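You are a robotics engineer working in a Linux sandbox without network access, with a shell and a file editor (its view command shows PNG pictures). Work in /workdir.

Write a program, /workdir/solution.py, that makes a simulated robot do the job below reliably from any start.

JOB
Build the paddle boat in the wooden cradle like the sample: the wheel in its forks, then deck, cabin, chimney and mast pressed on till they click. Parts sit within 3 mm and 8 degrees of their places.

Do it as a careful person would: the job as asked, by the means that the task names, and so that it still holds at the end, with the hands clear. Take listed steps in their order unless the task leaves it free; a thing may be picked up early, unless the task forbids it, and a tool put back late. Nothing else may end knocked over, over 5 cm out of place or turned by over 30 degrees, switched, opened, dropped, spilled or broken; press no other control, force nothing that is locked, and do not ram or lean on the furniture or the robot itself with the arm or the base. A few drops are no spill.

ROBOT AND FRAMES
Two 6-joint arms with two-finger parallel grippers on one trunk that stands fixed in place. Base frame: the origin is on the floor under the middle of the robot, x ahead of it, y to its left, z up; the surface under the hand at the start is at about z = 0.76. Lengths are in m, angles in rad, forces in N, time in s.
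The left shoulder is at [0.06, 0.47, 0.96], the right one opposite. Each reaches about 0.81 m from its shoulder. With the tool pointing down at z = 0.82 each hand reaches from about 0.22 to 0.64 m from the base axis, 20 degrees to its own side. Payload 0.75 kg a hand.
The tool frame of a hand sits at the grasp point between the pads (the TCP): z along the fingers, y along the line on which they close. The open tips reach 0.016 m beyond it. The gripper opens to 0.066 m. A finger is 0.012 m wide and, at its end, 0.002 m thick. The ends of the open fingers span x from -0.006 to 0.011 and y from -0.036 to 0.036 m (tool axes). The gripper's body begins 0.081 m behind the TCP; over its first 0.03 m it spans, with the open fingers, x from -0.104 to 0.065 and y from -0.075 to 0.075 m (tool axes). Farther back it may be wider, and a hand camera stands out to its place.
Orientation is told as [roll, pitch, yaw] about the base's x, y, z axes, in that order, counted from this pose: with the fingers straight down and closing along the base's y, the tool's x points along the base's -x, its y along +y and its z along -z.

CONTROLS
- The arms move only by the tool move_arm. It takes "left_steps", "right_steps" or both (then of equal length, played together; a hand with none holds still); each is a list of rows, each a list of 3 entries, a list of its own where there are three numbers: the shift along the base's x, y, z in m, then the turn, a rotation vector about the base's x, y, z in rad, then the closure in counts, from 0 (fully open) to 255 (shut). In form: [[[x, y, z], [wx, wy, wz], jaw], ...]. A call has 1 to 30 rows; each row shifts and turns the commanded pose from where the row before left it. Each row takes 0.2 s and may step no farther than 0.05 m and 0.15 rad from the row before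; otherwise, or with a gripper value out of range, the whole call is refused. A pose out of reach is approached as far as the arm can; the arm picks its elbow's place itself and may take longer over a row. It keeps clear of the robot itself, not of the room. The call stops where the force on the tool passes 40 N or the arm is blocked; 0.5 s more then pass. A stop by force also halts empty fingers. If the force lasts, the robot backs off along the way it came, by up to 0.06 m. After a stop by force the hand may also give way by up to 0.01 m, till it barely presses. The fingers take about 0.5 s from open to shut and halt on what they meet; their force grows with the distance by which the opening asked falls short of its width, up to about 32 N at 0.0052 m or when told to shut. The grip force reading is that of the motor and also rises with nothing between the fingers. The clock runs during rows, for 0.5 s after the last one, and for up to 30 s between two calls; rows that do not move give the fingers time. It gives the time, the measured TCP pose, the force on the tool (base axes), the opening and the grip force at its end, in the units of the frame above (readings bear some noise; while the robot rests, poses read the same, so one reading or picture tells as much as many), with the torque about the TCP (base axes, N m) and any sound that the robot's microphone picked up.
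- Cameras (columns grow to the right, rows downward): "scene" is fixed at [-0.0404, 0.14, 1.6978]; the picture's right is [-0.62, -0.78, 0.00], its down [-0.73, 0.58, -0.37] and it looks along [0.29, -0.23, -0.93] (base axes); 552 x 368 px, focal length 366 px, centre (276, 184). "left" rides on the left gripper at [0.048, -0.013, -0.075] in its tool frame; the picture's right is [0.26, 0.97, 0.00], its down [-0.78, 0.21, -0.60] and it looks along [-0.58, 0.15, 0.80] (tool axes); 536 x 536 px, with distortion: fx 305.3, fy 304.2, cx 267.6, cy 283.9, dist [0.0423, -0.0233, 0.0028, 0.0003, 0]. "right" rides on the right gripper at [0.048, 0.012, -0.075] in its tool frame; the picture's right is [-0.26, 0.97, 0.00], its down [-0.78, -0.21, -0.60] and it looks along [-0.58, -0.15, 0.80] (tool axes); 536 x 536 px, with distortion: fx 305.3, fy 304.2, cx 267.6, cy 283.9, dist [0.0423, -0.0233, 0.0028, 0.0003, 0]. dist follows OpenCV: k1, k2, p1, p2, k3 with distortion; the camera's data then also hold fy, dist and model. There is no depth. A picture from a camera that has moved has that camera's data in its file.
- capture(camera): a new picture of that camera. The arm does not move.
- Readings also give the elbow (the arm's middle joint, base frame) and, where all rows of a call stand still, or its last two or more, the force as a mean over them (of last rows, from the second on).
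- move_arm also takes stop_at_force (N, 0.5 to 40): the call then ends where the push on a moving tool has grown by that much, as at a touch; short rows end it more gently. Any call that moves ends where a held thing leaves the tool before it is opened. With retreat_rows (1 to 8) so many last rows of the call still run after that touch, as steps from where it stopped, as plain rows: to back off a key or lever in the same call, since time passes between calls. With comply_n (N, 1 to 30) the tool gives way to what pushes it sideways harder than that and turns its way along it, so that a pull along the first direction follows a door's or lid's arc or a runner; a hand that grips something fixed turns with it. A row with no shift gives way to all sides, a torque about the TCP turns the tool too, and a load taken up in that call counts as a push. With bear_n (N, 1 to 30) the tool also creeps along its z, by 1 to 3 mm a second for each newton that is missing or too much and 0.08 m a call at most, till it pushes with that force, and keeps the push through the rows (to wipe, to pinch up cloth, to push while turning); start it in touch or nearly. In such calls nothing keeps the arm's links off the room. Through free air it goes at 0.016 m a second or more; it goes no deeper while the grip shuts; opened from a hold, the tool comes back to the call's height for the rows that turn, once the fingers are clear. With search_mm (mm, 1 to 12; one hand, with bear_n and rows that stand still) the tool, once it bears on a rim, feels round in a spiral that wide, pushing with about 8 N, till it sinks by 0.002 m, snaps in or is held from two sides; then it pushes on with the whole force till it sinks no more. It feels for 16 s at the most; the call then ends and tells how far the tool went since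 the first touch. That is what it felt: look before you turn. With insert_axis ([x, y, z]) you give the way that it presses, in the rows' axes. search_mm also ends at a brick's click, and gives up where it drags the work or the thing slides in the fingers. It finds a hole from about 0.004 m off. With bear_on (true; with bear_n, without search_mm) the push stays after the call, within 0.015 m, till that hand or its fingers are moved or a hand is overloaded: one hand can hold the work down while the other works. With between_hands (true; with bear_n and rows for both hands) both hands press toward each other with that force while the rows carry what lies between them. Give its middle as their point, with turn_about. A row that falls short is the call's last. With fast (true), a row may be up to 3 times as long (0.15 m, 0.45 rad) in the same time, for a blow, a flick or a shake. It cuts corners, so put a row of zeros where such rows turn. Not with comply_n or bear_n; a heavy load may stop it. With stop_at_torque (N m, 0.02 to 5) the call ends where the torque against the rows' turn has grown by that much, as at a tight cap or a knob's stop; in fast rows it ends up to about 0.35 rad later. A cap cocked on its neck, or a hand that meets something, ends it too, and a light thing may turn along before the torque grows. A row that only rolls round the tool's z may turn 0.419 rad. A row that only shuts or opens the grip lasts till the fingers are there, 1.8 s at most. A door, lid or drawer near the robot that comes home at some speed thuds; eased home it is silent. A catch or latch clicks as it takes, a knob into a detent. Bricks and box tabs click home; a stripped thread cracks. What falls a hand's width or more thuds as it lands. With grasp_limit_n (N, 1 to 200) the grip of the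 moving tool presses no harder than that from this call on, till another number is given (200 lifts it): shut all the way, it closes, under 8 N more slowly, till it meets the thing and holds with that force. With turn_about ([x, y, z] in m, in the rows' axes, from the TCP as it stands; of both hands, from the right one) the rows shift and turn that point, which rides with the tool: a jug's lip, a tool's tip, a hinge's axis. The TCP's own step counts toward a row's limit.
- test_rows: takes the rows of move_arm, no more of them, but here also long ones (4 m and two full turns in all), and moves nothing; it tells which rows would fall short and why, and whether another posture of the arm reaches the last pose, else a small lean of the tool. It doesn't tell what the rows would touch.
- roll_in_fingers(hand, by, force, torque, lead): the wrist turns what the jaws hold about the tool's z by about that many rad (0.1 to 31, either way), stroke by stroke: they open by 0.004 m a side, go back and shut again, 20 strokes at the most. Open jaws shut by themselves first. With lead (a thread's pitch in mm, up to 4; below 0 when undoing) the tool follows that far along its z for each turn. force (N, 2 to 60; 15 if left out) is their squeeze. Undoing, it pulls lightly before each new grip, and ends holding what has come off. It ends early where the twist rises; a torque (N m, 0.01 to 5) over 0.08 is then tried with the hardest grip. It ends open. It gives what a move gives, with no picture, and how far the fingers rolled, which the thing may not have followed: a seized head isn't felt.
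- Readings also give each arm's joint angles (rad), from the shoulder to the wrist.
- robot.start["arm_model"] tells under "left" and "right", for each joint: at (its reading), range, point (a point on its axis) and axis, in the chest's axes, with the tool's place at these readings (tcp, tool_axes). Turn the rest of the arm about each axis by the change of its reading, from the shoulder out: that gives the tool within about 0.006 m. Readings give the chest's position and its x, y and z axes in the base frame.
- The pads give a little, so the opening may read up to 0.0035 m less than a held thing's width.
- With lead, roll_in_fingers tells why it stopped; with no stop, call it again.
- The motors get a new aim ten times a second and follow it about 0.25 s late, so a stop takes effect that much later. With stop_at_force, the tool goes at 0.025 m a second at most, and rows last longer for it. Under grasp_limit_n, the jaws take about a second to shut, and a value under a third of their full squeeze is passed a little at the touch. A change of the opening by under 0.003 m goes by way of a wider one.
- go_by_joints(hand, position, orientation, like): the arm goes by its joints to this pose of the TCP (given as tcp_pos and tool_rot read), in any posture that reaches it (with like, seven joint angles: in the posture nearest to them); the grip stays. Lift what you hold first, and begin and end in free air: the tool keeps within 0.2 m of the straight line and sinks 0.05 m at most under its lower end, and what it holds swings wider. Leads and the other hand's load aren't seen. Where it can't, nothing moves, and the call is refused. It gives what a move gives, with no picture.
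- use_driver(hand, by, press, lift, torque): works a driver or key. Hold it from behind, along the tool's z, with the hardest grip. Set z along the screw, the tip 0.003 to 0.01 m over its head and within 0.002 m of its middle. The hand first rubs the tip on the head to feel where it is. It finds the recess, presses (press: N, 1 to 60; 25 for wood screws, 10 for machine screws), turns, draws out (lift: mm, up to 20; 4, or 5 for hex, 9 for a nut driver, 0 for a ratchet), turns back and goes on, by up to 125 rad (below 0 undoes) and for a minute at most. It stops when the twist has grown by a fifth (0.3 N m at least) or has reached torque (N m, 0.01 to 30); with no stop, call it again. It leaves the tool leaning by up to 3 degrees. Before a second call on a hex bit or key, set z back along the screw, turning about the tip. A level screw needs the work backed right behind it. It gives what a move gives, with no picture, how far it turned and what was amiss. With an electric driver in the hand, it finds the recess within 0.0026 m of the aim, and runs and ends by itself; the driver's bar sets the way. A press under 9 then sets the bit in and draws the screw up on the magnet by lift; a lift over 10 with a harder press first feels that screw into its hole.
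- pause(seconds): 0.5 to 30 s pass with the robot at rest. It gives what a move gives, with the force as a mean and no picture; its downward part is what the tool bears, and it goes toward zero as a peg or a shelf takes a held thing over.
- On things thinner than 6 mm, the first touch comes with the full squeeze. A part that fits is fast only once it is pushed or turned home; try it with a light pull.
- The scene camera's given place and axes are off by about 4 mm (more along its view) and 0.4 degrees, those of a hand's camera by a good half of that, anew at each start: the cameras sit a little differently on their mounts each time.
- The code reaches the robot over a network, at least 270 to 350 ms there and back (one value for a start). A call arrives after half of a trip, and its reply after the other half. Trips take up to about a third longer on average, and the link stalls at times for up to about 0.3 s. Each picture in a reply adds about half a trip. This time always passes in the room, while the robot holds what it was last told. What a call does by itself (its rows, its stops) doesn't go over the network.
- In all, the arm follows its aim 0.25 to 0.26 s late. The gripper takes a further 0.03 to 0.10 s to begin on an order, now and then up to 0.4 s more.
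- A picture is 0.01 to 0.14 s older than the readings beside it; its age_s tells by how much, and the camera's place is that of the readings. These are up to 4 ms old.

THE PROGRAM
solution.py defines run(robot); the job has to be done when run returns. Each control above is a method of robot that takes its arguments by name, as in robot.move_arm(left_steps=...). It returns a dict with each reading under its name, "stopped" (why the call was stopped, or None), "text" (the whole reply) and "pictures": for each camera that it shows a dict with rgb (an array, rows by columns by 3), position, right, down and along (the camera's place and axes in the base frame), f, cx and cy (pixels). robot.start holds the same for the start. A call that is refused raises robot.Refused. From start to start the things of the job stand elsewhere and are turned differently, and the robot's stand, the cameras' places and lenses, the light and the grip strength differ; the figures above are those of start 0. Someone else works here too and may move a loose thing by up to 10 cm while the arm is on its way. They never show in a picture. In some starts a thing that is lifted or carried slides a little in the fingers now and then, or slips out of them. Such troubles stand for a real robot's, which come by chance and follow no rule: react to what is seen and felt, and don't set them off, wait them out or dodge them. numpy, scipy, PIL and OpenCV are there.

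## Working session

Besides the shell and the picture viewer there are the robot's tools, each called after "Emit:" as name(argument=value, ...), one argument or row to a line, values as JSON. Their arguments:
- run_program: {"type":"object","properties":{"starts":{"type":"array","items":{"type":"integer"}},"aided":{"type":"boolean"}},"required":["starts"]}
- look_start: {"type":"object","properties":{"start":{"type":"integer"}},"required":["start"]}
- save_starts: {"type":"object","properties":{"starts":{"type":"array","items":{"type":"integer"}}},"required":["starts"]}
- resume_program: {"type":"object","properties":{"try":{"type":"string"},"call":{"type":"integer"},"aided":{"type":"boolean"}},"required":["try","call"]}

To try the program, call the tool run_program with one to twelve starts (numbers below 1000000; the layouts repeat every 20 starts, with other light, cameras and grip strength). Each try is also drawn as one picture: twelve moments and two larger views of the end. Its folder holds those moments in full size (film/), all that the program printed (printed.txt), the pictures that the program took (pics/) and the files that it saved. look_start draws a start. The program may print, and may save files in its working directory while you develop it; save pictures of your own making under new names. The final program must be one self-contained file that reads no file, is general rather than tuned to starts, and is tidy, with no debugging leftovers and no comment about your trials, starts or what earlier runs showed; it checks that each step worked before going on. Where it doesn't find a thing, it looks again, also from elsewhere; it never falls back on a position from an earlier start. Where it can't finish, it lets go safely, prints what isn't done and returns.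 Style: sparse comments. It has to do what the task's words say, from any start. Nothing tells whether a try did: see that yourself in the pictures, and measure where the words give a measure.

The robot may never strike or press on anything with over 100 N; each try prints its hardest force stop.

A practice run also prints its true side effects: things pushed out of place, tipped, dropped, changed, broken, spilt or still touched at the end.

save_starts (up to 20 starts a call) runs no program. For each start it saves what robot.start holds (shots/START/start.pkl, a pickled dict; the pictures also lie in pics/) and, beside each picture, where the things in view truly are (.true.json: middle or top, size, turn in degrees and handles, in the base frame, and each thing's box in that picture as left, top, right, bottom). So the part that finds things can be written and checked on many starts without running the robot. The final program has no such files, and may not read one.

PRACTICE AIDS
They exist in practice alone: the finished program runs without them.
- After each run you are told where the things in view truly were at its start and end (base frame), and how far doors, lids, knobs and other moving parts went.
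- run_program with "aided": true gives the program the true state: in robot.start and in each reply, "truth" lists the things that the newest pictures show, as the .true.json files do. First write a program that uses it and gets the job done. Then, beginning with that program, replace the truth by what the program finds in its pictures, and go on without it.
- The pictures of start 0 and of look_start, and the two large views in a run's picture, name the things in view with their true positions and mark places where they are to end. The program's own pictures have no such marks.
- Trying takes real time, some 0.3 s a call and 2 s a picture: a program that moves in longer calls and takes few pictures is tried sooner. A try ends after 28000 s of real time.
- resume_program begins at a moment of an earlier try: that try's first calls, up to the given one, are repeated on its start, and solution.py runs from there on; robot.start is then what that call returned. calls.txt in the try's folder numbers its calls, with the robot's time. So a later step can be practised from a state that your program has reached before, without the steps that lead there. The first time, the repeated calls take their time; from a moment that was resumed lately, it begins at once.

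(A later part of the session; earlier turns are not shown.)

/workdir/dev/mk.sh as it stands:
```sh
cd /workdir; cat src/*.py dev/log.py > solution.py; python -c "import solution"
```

```bash
cd /workdir && cat src/f_plan.py && cat dev/t23.py dev/t6.py
```

```text
# ---------------------------------------------------------------- which hand holds a part how

BACK, GRAZE = 55.0, 1.7
SPARE = np.array([0.06, 0.06, 0.22, 0.1, 0.07, 0.12])
MOST_TILT, LEANS = 43 * DEG, (0, 20, -20, 36, -36)
HANDOVER_COST, RELAY_COST = 4.0, 4.5


class Way:
    """An arm's grip on a part that is at T, to take it from there or to leave it there."""

    def __init__(self, arm, grip, T, twin, cost, final=False):
        self.arm, self.grip, self.pose, self.twin = arm, grip, T, twin
        self.cost, self.final = cost, final
        self.hand = T @ twin @ grip.pose
        self.opening = None


class Plan:
    """A pick and an end; between them a meeting of the hands, if the end is the other arm's."""

    def __init__(self, cost, pick, end, meeting=None):
        self.cost, self.pick, self.end, self.meeting = cost, pick, end, meeting


class Planner:
    def __init__(self, world, part):
        self.world, self.part = world, part
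        self.meetings = {}
        self.fittings = self.ways(world.home(part), [g for g in part.grips if g.fits], True)

    @staticmethod
    def effort(arm, H, spare=SPARE):
        """The strain of having the hand at H and backing away from there; None if it is out of reach."""
        angles = [arm.solve(T) for T in (H, H @ shift(z=-BACK), shift(z=40) @ H)]
        if any(q is None or not arm.allows(q, spare) for q in angles):
            return None
        return (arm.strain(angles[0]) + arm.strain(angles[1])) / 2

    def ways(self, T, grips, final=False, holder=None, twins=None):
        out = []
        for twin, grip in itertools.product(twins or self.part.twins, grips):
            H = T @ twin @ grip.pose
            tilt = np.arccos(np.clip(-H[2, 2], -1, 1))
            if tilt > MOST_TILT or abs(H[2, 1]) > 0.3:
                continue
            for arm in [holder] if holder else self.world.arms:
                effort = self.effort(arm, H, 0.03 if holder else SPARE)
                if effort is not None:
                    cost = grip.cost + effort + (tilt / DEG / (22 if final else 30)) ** 2 + (H[2, 1] / 0.12) ** 2
                    out.append(Way(arm, grip, T, twin, cost + self.part.doubt(grip.pose), final))
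        return sorted(out, key=lambda way: way.cost)

    def has_room(self, way):
        """Chooses the opening for a way and adds the cost of a tight spot."""
        if way.opening is None:
            way.opening, best = 0, 99.0
            world, grip = self.world, way.grip
            narrow = min(round(grip.width + 11), 66)
            openings = [(round(grip.opening), 0), (narrow, 0.7), (narrow - 4, 2 + 2 * way.final)]
            but = [self.part] + [t for t in world.parts if way.final and world.on_cradle(t)]
            low = shift(z=GRAZE) @ way.hand
            for opening, cost in openings if world.room(hand_shape(round(grip.width)), low, but) > 0 else ():
                hand = hand_shape(opening)
                if cost >= best or apply(low, hand.corners)[:, 2].min() < TABLE or world.room(hand, low, but) <= 0:
                    continue
                room = min(world.room(hand, shift(z=4) @ low @ shift(z=-d), but) for d in (0, 12, 30, BACK))
                cost += 6 * max(0, 1 - room / 7.5) ** 2 if way.final else 3 * max(0, 1 - room / 5.5) ** 2
                clear = world.least_on(world.uncluttered, apply(low, np.outer((0.5, -0.5), opening * Y)))
                cost += 4 * max(0, 1 - clear / 10)
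                if room > 0.8 and cost < best:
                    way.opening, best = opening, cost
            way.cost += best
        return way.opening > 0

    def meeting(self, giver, taker):
        """Where and how two hands can both hold the part: the cost, its pose and the twin for the taker."""
        key = (giver.arm, giver.grip, taker.grip)
        if key not in self.meetings:
            twins = self.part.twins[::max(len(self.part.twins) // 8, 1)]
            found = (self.meeting_place(giver, taker, twin) for twin in twins)
            self.meetings[key] = min((m for m in found if m), key=lambda m: m[0], default=None)
        return self.meetings[key]

    def meeting_place(self, giver, taker, twin):
        A, B = giver.grip.pose, twin @ taker.grip.pose
        first, second = hand_shape(round(giver.grip.width + 14)), hand_shape(round(taker.grip.opening))
        apart = min(distance(first, A, second, B @ shift(z=-d)) for d in (0, 15, 35))
        if angle_between(A[:3, 2], B[:3, 2]) < 75 * DEG or apart < 5:
            return None
        across = unit(A[:3, 2] - B[:3, 2]) * -giver.arm.sign
        up = -unit(A[:3, 2] + B[:3, 2] + 0.01 * A[:3, 0])
        up = unit(up - across * (up @ across))
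        level, middle, found = np.array([cross(across, up), across, up]), (A[:3, 3] + B[:3, 3]) / 2, []
        for yaw, roll, pitch in itertools.product((0, -30, 30), (0, -20, 20), range(-150, 181, 30)):
            R = rot_z(yaw * DEG) @ rot_x(roll * DEG) @ rot_y(pitch * DEG) @ level
            if max(R[2] @ A[:3, 2], R[2] @ B[:3, 2]) > 0.1:
                continue
            for x, height in itertools.product((0, 70), (95, 130, 170)):
                T = pose(R, (self.world.cradle.pose[0, 3] + x, 0, TABLE + height) - R @ middle)
                efforts = [self.effort(giver.arm, T @ A), self.effort(taker.arm, T @ B)]
                if None not in efforts:
                    found.append((sum(efforts) + height / 100 + 2 * max(0, 1 - apart / 12), T))
        for cost, T in sorted(found, key=lambda t: t[0]):
            shapes = [(first, T @ A), (second, T @ B), (second, T @ B @ shift(z=-BACK)), (self.part.shape, T)]
            if all(self.world.room(s, S, [self.part]) > 25 and apply(S, s.corners)[:, 2].min() > TABLE + 55
                   for s, S in shapes):
                return cost, T, twin
        return None

    def best(self, picks, ends, limit=40.0, handover=True):
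        """The cheapest plan from one of the picks to one of the ends."""
        best = None
        for pick in picks:
            for end in ends:
                if end.arm is pick.arm and end.grip is pick.grip and pick.cost + end.cost < limit:
                    if self.has_room(pick) and self.has_room(end) and pick.cost + end.cost < limit:
                        best = Plan(pick.cost + end.cost, pick, end)
                        limit = best.cost
        if handover and picks and ends and picks[0].cost + ends[0].cost + HANDOVER_COST < limit:
            givers, takers = self.shortlist(picks), self.shortlist(ends)
            pairs = [(a.cost + b.cost + HANDOVER_COST, a, b) for a in givers for b in takers if a.arm is not b.arm]
            for cost, pick, end in sorted(pairs, key=lambda t: t[0])[:60]:
                meeting = self.meeting(pick, end) if cost + 2 < limit else None
                if meeting and cost + meeting[0] < limit:
                    best = Plan(cost + meeting[0], pick, end, (meeting[1] @ inv(pick.twin), pick.twin @ meeting[2]))
                    limit = best.cost
        return best

    def shortlist(self, ways):
        """For each arm, the best few ways with different grips that have room."""
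        out = {}
        for way in ways:
            key = (way.arm, way.grip)
            if key not in out and sum(arm is way.arm for arm, _ in out) < 8 and self.has_room(way):
                out[key] = way
        return list(out.values())

    def spots(self, avoid):
        """Poses in which the part can be laid on the bare table, the handiest first."""
        world, part, out = self.world, self.part, []
        rests = part.rests[:2 if part is world.mast else 1]
        for x, y, spare in world.bare_spots(part):
            turns = (0,) if part.round and part is not world.wheel else range(0, 360, 30)
            for R, degrees in itertools.product(rests, turns):
                T = part.resting(rot_z(degrees * DEG) @ R, x, y, TABLE)
                if avoid is None or not world.alike(part, T, avoid, 30, 25):
                    reach = max(norm(np.array([x, y]) - arm.shoulder[:2]) for arm in world.arms)
                    out.append((reach / 60 + 3 * max(0, 1 - spare / 40), T))
        out = [t for t in sorted(out, key=lambda t: t[0]) if world.is_bare(part, t[1])]
        return [T for _, T in out[:60]]

    def relay(self, picks, limit, avoid):
        """The cheapest plan that lays the part down where it can then be taken and fitted."""
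        best, found = None, []
        grips = list({way.grip for way in self.shortlist(picks)})
        for T in self.spots(avoid):
            onward = self.best(self.ways(T, self.part.grips), self.fittings, limit - RELAY_COST)
            if onward:
                found.append((onward.cost + RELAY_COST, T))
                plan = self.best(picks, self.ways(T, grips), limit - found[-1][0], handover=False)
                if plan:
                    best, limit = plan, plan.cost + found[-1][0]
        for cost, T in sorted(found, key=lambda t: t[0])[:0 if best else 4]:
            plan = self.best(picks, self.ways(T, self.part.grips), limit - cost)
            if plan:
                best, limit = plan, plan.cost + cost
        return best

    @staticmethod
    def grip_as_held(arm):
        S = inv(arm.grip)
        return Grip(S[:3, 3], S[:3, 1], S[:3, 2], arm.width, min(arm.width + 22, 66), False)

    def way_as_held(self, arm, poses, final=False):
        """The best way to leave the held part at one of these poses as it sits in the fingers, or None."""
        grip = self.grip_as_held(arm)
        ways = sorted((way for T in poses for way in self.ways(T, [grip], final, arm)), key=lambda way: way.cost)
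        return min(itertools.islice(filter(self.has_room, ways), 12), key=lambda way: way.cost, default=None)

    def way_down(self, arm):
        """How to leave the held part on the table: as it lies best, or else as it hangs."""
        world, part = self.world, self.part
        way = self.way_as_held(arm, self.spots(None))
        hanging = DOWNWARD @ arm.grip[:3, :3]
        level = TABLE + max(2.5 - apply(arm.grip, part.shape.corners)[:, 2].max(), 0)
        for x, y, _ in sorted(world.bare_spots(part), key=lambda s: norm(s[:2] - arm.hand()[:2, 3]) - 4 * min(s[2], 40)):
            poses = [part.resting(rot_z(a * DEG) @ hanging, x, y, level) for a in range(0, 360, 30)]
            way = way or self.way_as_held(arm, [T for T in poses if world.is_bare(part, T)])
            if way:
                return way
        raise Trouble(f"there is no room to put the {part.name} down")

    def boxed_in(self):
        """Whether the boat, once built, would leave no room to take the part from where it lies."""
        boat = self.world.sample.shape, self.world.cradle.pose
        picks = filter(self.has_room, self.ways(self.part.pose, self.part.grips))
        return all(distance(hand_shape(way.opening), way.hand, *boat) < 3 for way in picks)

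    def ridge(self):
        """Points on the part's top along its length, each with the height of the underside there."""
        shape, T, out = self.part.shape, self.part.pose, []
        size = shape.high - shape.low
        length = size.max() * np.eye(3)[size.argmax()]
        for share in np.linspace(-0.42, 0.42, 11) if size.max() > 60 else (0, -0.2, 0.2):
            point = shape.middle * UP + share * length
            top, under = (100 - 100 * shape.first_hit(point + 100 * s * T[2, :3], point[None])[0][0] for s in (1, -1))
            if min(top, under) > -20:
                out.append((apply(T, point) + top * UP, apply(T, point)[2] - under))
        return out

    def pinches(self):
        """Makeshift grips across any piece of the part, at any turn."""
        part, back, out = self.part, inv(self.part.pose), []
        across = np.arange(-33.0, 34)
        pads = np.array(list(itertools.product((-4.5, 0, 4.5), across, (-1.5, -5, -10, -16))))
        for (top, under), turn, lean in itertools.product(self.ridge(), range(0, 360, 20), LEANS):
            height = max(under + 1.2 + abs(lean) / 15, top[2] - 21)
            H = back @ pose(attitude(turn * DEG, lean * DEG), (*top[:2], height))
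            within = pads[part.shape.depth(apply(H, pads)) < 0, 1]
            if len(within) and 4 < np.ptp(within) < 55:
                width, H = np.ptp(within) + 1, H @ shift(y=(within.min() + within.max()) / 2)
                touching = min(np.sum(within < within.min() + 2), np.sum(within > within.max() - 2))
                cost = 1.5 + 3 / touching + norm(H[:3, 3] - part.shape.middle) / 30
                grip = Grip(H[:3, 3], H[:3, 1], H[:3, 2], width, min(width + 16, 66), False, cost)
                grip.leeway = max(width - 3, 4)
                if distance(hand_shape(round(grip.opening)), grip.pose, part.shape, np.eye(4)) > 2:
                    out.append(grip)
        return self.ways(part.pose, out, twins=[np.eye(4)])

    def plan(self, aside=False):
        """How to fit the part, or to bring it nearer to that; with aside, how to lay it out of the way.

        Where no end is found, the plan is a pick alone; where no hand can grip the part, there is none.
        """
        picks = self.ways(self.part.pose, self.part.grips)
        plan = None if aside else self.best(picks, self.fittings)
        if plan is None or plan.cost > RELAY_COST + 2 + 6 * (plan.meeting is not None):
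            plan = self.relay(picks, plan.cost if plan else 40.0, self.part.pose) or plan
        if plan is None or self.part.doubt(plan.pick.grip.pose) > 2:
            picks = [way for way in picks + self.pinches() if self.part.doubt(way.grip.pose) < 4]
            pick = min(self.shortlist(sorted(picks, key=lambda way: way.cost)), key=lambda way: way.cost, default=None)
            return Plan(pick.cost, pick, None) if pick else None
        return plan

    def drag(self):
        """The arm, the pose of its shut fingertips on the part and the step by which to draw it into the open."""
        world, part, middle = self.world, self.part, self.part.middle()
        steps, hands = [], []
        spots = [np.array([x, y, middle[2]]) for x, y, spare in world.bare_spots(part) if spare > 8]
        for spot in sorted(spots, key=lambda p: norm(p - middle))[:25]:
            step = unit(spot - middle) * np.clip(norm(spot - middle), 25, 50)
            room = min(world.room(part.shape, shift(*(s * step + 4 * UP)) @ part.pose, [part]) for s in (0.3, 0.6, 1))
            cost = 6 * max(0, 1 - room / 6) + min(norm(spot - arm.shoulder) for arm in world.arms) / 150
            steps.append((cost + norm(spot - middle) / 40, step))
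        for (top, _), turn, lean in itertools.product(self.ridge(), range(0, 360, 30), LEANS):
            H = pose(attitude(turn * DEG, lean * DEG), top)
            cost = norm(top - middle) / 15 + (lean / 25) ** 2 + 2 * abs(H[:3, 0] @ part.pose[:3, 2])
            hands.append((cost + part.doubt(inv(part.pose) @ H), H))
        hands = [H for _, H in sorted(hands, key=lambda t: t[0]) if world.room(hand_shape(0), H, [part]) > 2]
        for _, step in sorted(steps, key=lambda t: t[0])[:6]:
            for H, arm in itertools.product(hands, world.arms):
                poses = [shift(*v) @ H for v in (step, step / 2, ORIGIN, 30 * UP)]
                if all(self.effort(arm, T) is not None and world.room(hand_shape(0), T, [part]) > 2 for T in poses):
                    return arm, H, step
        raise Trouble(f"neither hand can get at the {part.name}")
"""thumb choices for all parts with the whole boat built"""
from st import *
for run in sys.argv[1].split(','):
    L=load(run); s=[x for x in L['notes'] if x['kind']=='step'][-1]; job=restore(L,state=s); W=job.world; out=[]
    def cd(arm,part,H,firm):
        q=arm.solve(H); r=min(W.room(hand_shape(0),arm.hand(q-(0,a,0,0,0,0)),[part,W.hull]) for a in (0,.03,.06))
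        out.append(f"{part.name[:3]} {arm.side[0]} {np.round((inv(part.pose)@H)[:2,3])} tilt {np.degrees(np.arccos(min(1,-H[2,2]))):.0f} room {r:.1f}"); raise StopIteration
    job.come_down=cd; t=time.time()
    for p in W.parts[2:]:
        try: job.thumb(p)
        except StopIteration: pass
    print(run,'; '.join(out),round(time.time()-t))
from k import *
class R:
    def __init__(s,n): s.start=start(n)
def true_world(n):
    r=R(n); link=Link(r); arms=[Arm(link,s) for s in('left','right')]; W=World(link,arms); T=truth(n); v=View(r.start['pictures']['scene'])
    b=np.array(T['boat']['centre'])*1000; Rz=rot_z(-np.pi/2)
    W.sample.pose=W.sample.resting(Rz,b[0],b[1],TABLE); W.cradle.pose=pose(Rz,(b[0]-130,b[1]-63.5,770)); W.rack.pose=pose(Rz,(b[0]-80,b[1]-302,773.6))
    W.locate_roughly(W.rack,[v]) or setattr(W.rack,'pose',pose(Rz,(b[0]-80,b[1]-302,773.6)))
    for p in W.parts:
        if p.name not in T: W.locate_roughly(p,[v]); continue
        t=T[p.name]; c=np.array(t['centre'])*1000
        R0=p.rests[1 if p is W.chimney and t['tilt']>45 else 0]
        if p in(W.mast,W.wheel):
            cs=W.candidates(v,p,c,50)
            Rr=cs[0][1][:3,:3] if cs and p is W.wheel else rot_z(heading(cs[0][1]@inv(pose(R0))) if cs else 0)@R0
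        else: Rr=rot_z(t['yaw']*DEG)@R0
        p.pose=p.resting(Rr,c[0],c[1],t['foot_top_z'][0]*1000 if p is not W.mast else (770 if c[2]>771 else 760))
    W.note_table([v]); W.table[:]=np.maximum(W.table,0)
    return W
def say(w): return f"{w.arm.side[0]}{np.degrees(np.arccos(-w.hand[2,2])):.0f}/{w.arm.solve(w.hand)[2]:.1f}"
if __name__=='__main__':
  for n in eval(sys.argv[1]):
    W=true_world(n); out=[]; t0=time.time()
    def do(p,aside=False):
        for k in range(3):
            try: pl=Planner(W,p).plan(aside)
            except Trouble as e: out.append(p.name[:2]+' FAIL'); break
            out.append(f"{p.name[:2]} {say(pl.pick)}{'~' if pl.meeting else '>'}{say(pl.end)}{'' if pl.end.final else '_'}({pl.cost:.1f})")
            p.pose=pl.end.pose
            if aside: return
            if pl.end.final: break
        p.pose=W.home(p); p.in_place=True
    for p in W.parts[1:]:
        if p.pose is not None and W.on_cradle(p): do(p,True)
    for p in W.parts:
        if p.pose is not None: do(p)
    print(n,np.round(W.cradle.pose[:2,3]),' '.join(out),f'{time.time()-t0:.0f}s',flush=True)
```

```bash
cd /workdir && cat src/b_parts.py
```

```text
# ---------------------------------------------------------------- the things

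RED, GREEN, YELLOW, BLUE, ORANGE, PURPLE, WOOD, BLACK = range(8)
# hue, its spread below and above, least saturation
HUES = {RED: (0, 22, 10, 0.25), GREEN: (133, 33, 28, 0.22), YELLOW: (47, 7, 19, 0.33), BLUE: (218, 17, 20, 0.24),
        ORANGE: (19, 8, 6, 0.27), PURPLE: (272, 25, 28, 0.2), WOOD: (33, 8, 8, 0.28)}
TABLE = 760.0
PLATE = 10.0
# The boat's frame: x towards the bow, origin in the middle of the hull's bottom.
OUTLINE = np.array([[-40.4, -27], [34.7, -27], [61, -17.8], [79.5, 0], [61, 17.8], [34.7, 27], [-40.4, 27]])
RIM, DECK_TOP, SLOT_X, SLOT_Z = 27.8, 33.7, -63.6, 18.7
CHIMNEY_X, CABIN_X, MAST_X = -25.5, 10.65, 48.8


def hull_shape():
    inner = inset(OUTLINE, 2.65)
    solids = [loft(at_height(inset(OUTLINE, 3.15), 0), at_height(OUTLINE, 5.3), RED)]
    solids += [prism([OUTLINE[k - 1], OUTLINE[k], inner[k], inner[k - 1]], 5.3, RIM, RED) for k in range(7)]
    for y0, y1 in ((27, 21.25), (-27, -21.25)):
        solids.append(box(-79.5, -40.4, y0, y1, 8.0, SLOT_Z, RED))
        for end, way in ((-79.5, -1), (-40.4, 1)):
            x = SLOT_X + 3.4 * way
            side = [(end, SLOT_Z), (x, SLOT_Z), (x, RIM - 1.6), (x + 1.6 * way, RIM), (end, RIM)]
            solids.append(loft([(x, y0, z) for x, z in side], [(x, y1, z) for x, z in side], RED))
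    return Shape(solids, step=2.5)


def deck_shape():
    plug = inset(OUTLINE, 3.0)
    solids = [prism(OUTLINE, -5.3, 0, YELLOW), prism(plug, -10.6, -5.3, YELLOW),
              loft(at_height(inset(OUTLINE, 5.1), -12.7), at_height(plug, -10.6), YELLOW),
              box(-79.5, -40.4, 21.3, 27, -5.3, 0, YELLOW), box(-79.5, -40.4, -27, -21.3, -5.3, 0, YELLOW)]
    socket = at_height(rectangle(CABIN_X - 10.76, CABIN_X + 10.76, -8.66, 8.66), 0)
    holes = [ring_edges(4.6, 0, CHIMNEY_X), ring_edges(3.6, 0, MAST_X), loop_edges(socket)]
    return Shape(solids, [(edges, YELLOW) for edges in holes], step=2.5)


def wheel_shape():
    solids = [blank(cylinder(16.8, -15.3, 15.3, GREEN))]
    for s in (1, -1):
        solids += [cylinder(19.1, s * 15.3, s * 17.3, GREEN), cylinder(6.4, s * 17.3, s * 19.9, GREEN),
                   cylinder(2.4, s * 19.9, s * 28, GREEN)]
    return Shape(solids, step=1.5)


def cabin_shape():
    plug, windows = rectangle(-10.1, 10.1, -8.2, 8.2), []
    for k, s in itertools.product(range(4), (1, -1)):
        out, half = ((18, 15.8), (15.8, 18))[k % 2]
        a, b, low, high = 0.178 * half, 0.855 * half, 8.3, 20.0
        lines = [[(out, s * (a + 2), z), (out, s * (b - 2), z)] for z in (low, high)]
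        lines += [[(out, s * y, low + 2), (out, s * y, high - 2)] for y in (a, b)]
        windows.append((np.array(lines) @ rot_z(k * np.pi / 2).T, BLUE))
    return Shape([rounded(box(-18, 18, -15.8, 15.8, 0, 26.9, BLUE), 0.8),
                  rounded(box(-20, 20, -18, 18, 26.9, 29.5, BLUE), 0.8),
                  prism(plug, -3.8, 0, BLUE),
                  loft(at_height(inset(plug, 1.5), -5.8), at_height(plug, -3.8), BLUE)], windows, 1.5)


def chimney_shape():
    return Shape([cylinder(8.75, 0, 30.3, ORANGE), cylinder(9.3, 30.3, 38.3, BLACK),
                  cylinder(3.4, -5.5, 0, ORANGE)], step=1.2)


def mast_shape():
    flag = [(0, 36.6), (-26.2, 47.6), (0, 58.6)]
    return Shape([cylinder(3.2, 2.7, 60.4, PURPLE), cylinder(5.5, 0, 2.7, PURPLE), cylinder(2.6, -5.5, 0, PURPLE),
                  loft([(x, -0.8, z) for x, z in flag], [(x, 0.8, z) for x, z in flag], PURPLE)], step=1.2)


def cradle_shape():
    def post(x, y, degrees, half):
        side = [(0, 0), (8.7, 0), (8.7, 14.1), (4.5, 14.1), (0, 9.6)]
        solid = loft([(u, -half, z) for u, z in side], [(u, half, z) for u, z in side], WOOD)
        return solid.moved(pose(rot_z(degrees * DEG), (x, y, 0)))

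    solids, marks = [box(-95.3, 99.1, -44.8, 44.8, -PLATE, 0, WOOD)], []
    for s in (1, -1):
        solids += [post(-31.6, s * 27.9, s * 90, 6.8), post(26.3, s * 27.9, s * 90, 6.8),
                   post(-80.5, s * 24, 180, 4.85), post(70.5, s * 9.6, s * 47, 5.8)]
        marks += [(ring_edges(3.2, 0.3, x, s * y, 12), WOOD) for x, y in ((-60.3, 37), (86.8, 35))]
    return Shape(solids, marks, step=2.5)


def rack_shape():
    holes = [(ring_edges(4.5, 0, -25.1), WOOD), (ring_edges(3.6, 0, 25.1), WOOD)]
    return Shape([box(-45.1, 45.1, -17.9, 17.9, -13.6, 0, WOOD)], holes, step=2.5)


def finger_solids(width):
    """The fingers in the hand's frame, whose origin lies between their tips."""
    solids = []
    for s in (1, -1):
        tip, near, far = s * width / 2, s * (width / 2 + 6), s * (width / 2 + 28.6)
        wedge = loft(at_height(rectangle(-26.8, 17.2, near, far), -61.3),
                     at_height(rectangle(-4.95, 5, tip, tip + s * 1.8), 0), BLACK)
        wedge.edges = wedge.edges[4:]
        knuckle = cylinder(8, 2.8, 23.5, BLACK).moved(pose(rot_x(-s * np.pi / 2), (23, near, -73)))
        solids += [wedge, blank(knuckle), blank(box(-28, 24, near + 2.5 * s, far, -97, -61.3, BLACK))]
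    return solids


@functools.cache
def hand_shape(width):
    """The fingers, their rail, the camera, the motor and the wrist."""
    body = [(-28, 22, -76, 76, -128, -97), (20, 63, -28, 28, -115, -84), (-108, -25, -42, 42, -160, -97),
            (-35, 30, -35, 35, -250, -128)]
    return Shape(finger_solids(width) + [box(*sides, BLACK) for sides in body], step=5)


class Grip:
    """A way to hold a part: the hand's pose in the part's frame and the opening to come with."""

    def __init__(self, point, closing, coming, width, opening, fits, cost=0.0):
        y, z = unit(closing), unit(coming)
        self.pose = pose(np.c_[cross(y, z), y, z], point)
        self.width, self.opening, self.fits, self.cost = width, opening, fits, cost
        self.leeway = 3.5 + 0.05 * width


def grips_about(closing, degrees, point, width, opening, fits, beyond=0.0, cost=0.0):
    """Grips from above the part, tilted about the closing line, with the camera on either side."""
    out = []
    for a in degrees:
        coming = rot(unit(closing) * a * DEG) @ -UP
        tips = np.array(point, float) + beyond * coming
        out += [Grip(tips, s * np.array(closing), coming, width, opening, fits, cost) for s in (1, -1)]
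    return out


X, Y = np.eye(3)[:2]
TILTS = (0, 10, -10, 20, -20, 30, -30, 40, -40)
UNDER = (180, 160, -160, 140, -140)
ASIDE = (90, -90, 70, -70, 110, -110)


def hull_grips():
    out = grips_about(Y, TILTS, (-3, 0, 15), 53.1, 66, True)
    for x in (-25, 20):
        out += grips_about(Y, UNDER, (x, 0, 13), 53.1, 66, False)
        out += grips_about(Y, (0, 20, -20), (x, 0, 15), 53.1, 66, False)
        out += [Grip((x, s * 17, 13.8), k * UP, -s * Y, 27, 46, False, 1) for s in (1, -1) for k in (1, -1)]
    return out


def boat_grips():
    return [g for x in (0, -20, 20) for g in grips_about(Y, TILTS[:7], (x, 0, 17), 53.1, 66, True, cost=abs(x) / 30)]


def deck_grips():
    out = []
    for x in (0, -25, 22):
        out += grips_about(Y, TILTS, (x, 0, -4.3), 53.1, 66, True, cost=abs(x) / 50)
        out += grips_about(Y, UNDER, (x, 0, -1.8), 53.1, 66, False)
    return out


def wheel_grips():
    return [Grip((-13, 0, 0), UP, X, 33.8, 50, True)] + grips_about(Y, (0, 25), (0, 0, 10), 37, 58, False)


def cabin_grips():
    out = []
    for closing, width, cost in ((Y, 31.6, 0), (X, 36, 0.2)):
        out += grips_about(closing, TILTS, (0, 0, 9), width, width + 22, True, cost=cost)
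        out += grips_about(closing, ASIDE + UNDER + (55, -55), (0, 0, 11), width - 0.5, width + 22, False)
    return out


def chimney_grips():
    return (grips_about(Y, (0, 10, 20, 30, 40), (0, 0, 21), 17.4, 40, True)
            + grips_about(Y, (90, 70, 110), (0, 0, 10), 17.4, 36, False, beyond=4)
            + grips_about(Y, (180, 160), (0, 0, 12), 17.4, 40, False))


def mast_grips():
    out = grips_about(Y, TILTS[:7], (0, 0, 48), 6, 26, True)
    for a in range(0, 180, 6):
        for z, cost in ((21, 0), (14.5, 0.4), (27, 0.3), (31, 0.7)):
            out += grips_about(rot_z(a * DEG) @ X, ASIDE[:4], (0, 0, z), 6, 22, False, beyond=2.6, cost=cost)
    return out


class Thing:
    """Something on the table. downs are the directions in its own frame in which it can lie."""

    def __init__(self, name, shape, colours, downs=(-UP,), home=None, grips=(), spins=1, ends=1):
        self.name, self.shape, self.colours = name, shape, colours
        self.rests = [turn_onto(unit(d), -UP) for d in downs]
        self.home, self.grips = home, grips
        self.twins = [pose(rot_x(np.pi * e) @ rot_z(2 * np.pi * k / spins)) for e in range(ends) for k in range(spins)]
        self.round = spins > 2
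        self.pose = None
        self.stay = None
        self.in_place = self.clicked = False
        self.missed = []

    def middle(self, T=None):
        return apply(self.pose if T is None else T, self.shape.middle)

    def doubt(self, held):
        """The cost of having the hand at this pose in the thing's frame, where it has missed before."""
        return 2 * sum(norm(S[:3, 3] - held[:3, 3]) < 5 and abs(S[:3, 1] @ held[:3, 1]) > 0.9 for S in self.missed)

    def resting(self, R, x, y, level):
        """The pose with this turn in which its middle is over x, y and it stands on the level."""
        middle = R @ self.shape.middle
        return pose(R, (x - middle[0], y - middle[1], level - (self.shape.corners @ R[2]).min()))


def make_parts():
    """The parts in the order in which they are fitted."""
    on_deck = [shift(x, 0, DECK_TOP + z) for x, z in ((0, 0), (CABIN_X, 0.4), (CHIMNEY_X, 0), (MAST_X, 0))]
    cabin_downs = (-UP, UP, (1, 0, -0.08), (0, 1, -0.08), (0.58, 0, -0.81), (0, 0.6, -0.8))
    mast_downs = [(-np.sin(a * DEG), np.cos(a * DEG), 0.04) for a in (6, 174, -40, -90, -140, 35, 145)]
    mast_downs.append((-0.917, 0, -0.4))
    return [
        Thing("hull", hull_shape(), [RED], (-UP, UP, Y, -Y), np.eye(4), hull_grips()),
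        Thing("wheel", wheel_shape(), [GREEN], (X, (0.54, 0, -0.84)),
              pose(rot_x(np.pi / 2), (SLOT_X, 0, SLOT_Z + 2.4)), wheel_grips(), 36, 2),
        Thing("deck", deck_shape(), [YELLOW], (-UP, UP), on_deck[0], deck_grips()),
        Thing("cabin", cabin_shape(), [BLUE], cabin_downs, on_deck[1], cabin_grips(), 2),
        Thing("chimney", chimney_shape(), [ORANGE, BLACK], (-UP, (1, 0, -0.016), UP), on_deck[2],
              chimney_grips(), 24),
        Thing("mast", mast_shape(), [PURPLE], mast_downs, on_deck[3], mast_grips())]


def sample_shape(parts):
    stand = Shape([box(-70.7, 70.7, -27.6, 27.6, -20.5, 0, WOOD)])
    return joined([(p.shape, p.home) for p in parts] + [(stand, np.eye(4))], 2.5)
```

```bash
cd /workdir && sh dev/mk.sh && tail -3 solution.py && cd dev && (timeout 550 python t6.py "[0,3,9,11]" > /tmp/a.txt 2>&1 & timeout 550 python t6.py "[13,6,17,2]" > /tmp/b.txt 2>&1; wait; cat /tmp/a.txt /tmp/b.txt)
```

```text
        revive(job, next(x for x in L['notes'] if x['kind'] in ('step', 'state') and x['at'] == at))
        (then or Job.build)(job)
    globals()['_run'] = _run2
0 [322. -38.] ma r22/1.3>r22/1.2_(2.6) hu l10/1.9>l10/1.2(1.3) wh l8/1.7~r10/1.2(6.6) de r0/2.3>r0/1.4(1.0) ca r0/1.7>r0/1.4(0.3) ch r10/2.2>r10/1.4(0.4) ma l2/1.7~r0/1.5(5.7) 9s
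3 [372.  12.] ch l0/1.3>l0/1.5_(0.1) hu l10/1.9>l10/1.3(0.9) wh l0/1.8>l0/1.3(0.0) de r10/2.2>r10/1.1(2.4) ca r10/1.9>r10/1.1(1.6) ch l10/1.7>l10/1.3(0.3) ma r6/0.9~l20/1.1(9.6) 10s
Traceback (most recent call last):
  File "/workdir/dev/t6.py", line 36, in <module>
    if p.pose is not None: do(p)
                           ~~^^^
  File "/workdir/dev/t6.py", line 28, in do
    out.append(f"{p.name[:2]} {say(pl.pick)}{'~' if pl.meeting else '>'}{say(pl.end)}{'' if pl.end.final else '_'}({pl.cost:.1f})")
                                   ^^^^^^^
AttributeError: 'NoneType' object has no attribute 'pick'
13 [372.  12.] hu l10/2.2>l10/1.2(1.4) wh l8/1.6~r30/1.2(8.6) de r10/2.1>r10/1.1(1.4) ca r20/1.3>r20/1.2(1.9) ch l10/1.3>l10/1.3(0.3) ma r2/1.6~l20/1.1(8.6) 2s
6 [372. -38.] ma r2/1.6>r2/1.1_(1.9) hu l20/2.2>l20/1.2(2.4) wh l8/1.1~r20/1.2(7.8) de r0/2.2>r0/1.1(0.5) ca r10/1.0>r10/1.3(1.4) ch r10/1.6>r10/1.2(0.6) ma l2/1.2~r0/1.3(5.9) 7s
Traceback (most recent call last):
  File "/workdir/dev/t6.py", line 36, in <module>
    if p.pose is not None: do(p)
                           ~~^^^
  File "/workdir/dev/t6.py", line 28, in do
    out.append(f"{p.name[:2]} {say(pl.pick)}{'~' if pl.meeting else '>'}{say(pl.end)}{'' if pl.end.final else '_'}({pl.cost:.1f})")
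                                                                         ~~~^^^^^^^^
  File "/workdir/dev/t6.py", line 20, in say
    def say(w): return f"{w.arm.side[0]}{np.degrees(np.arccos(-w.hand[2,2])):.0f}/{w.arm.solve(w.hand)[2]:.1f}"
                          ^^^^^
AttributeError: 'NoneType' object has no attribute 'arm'
```

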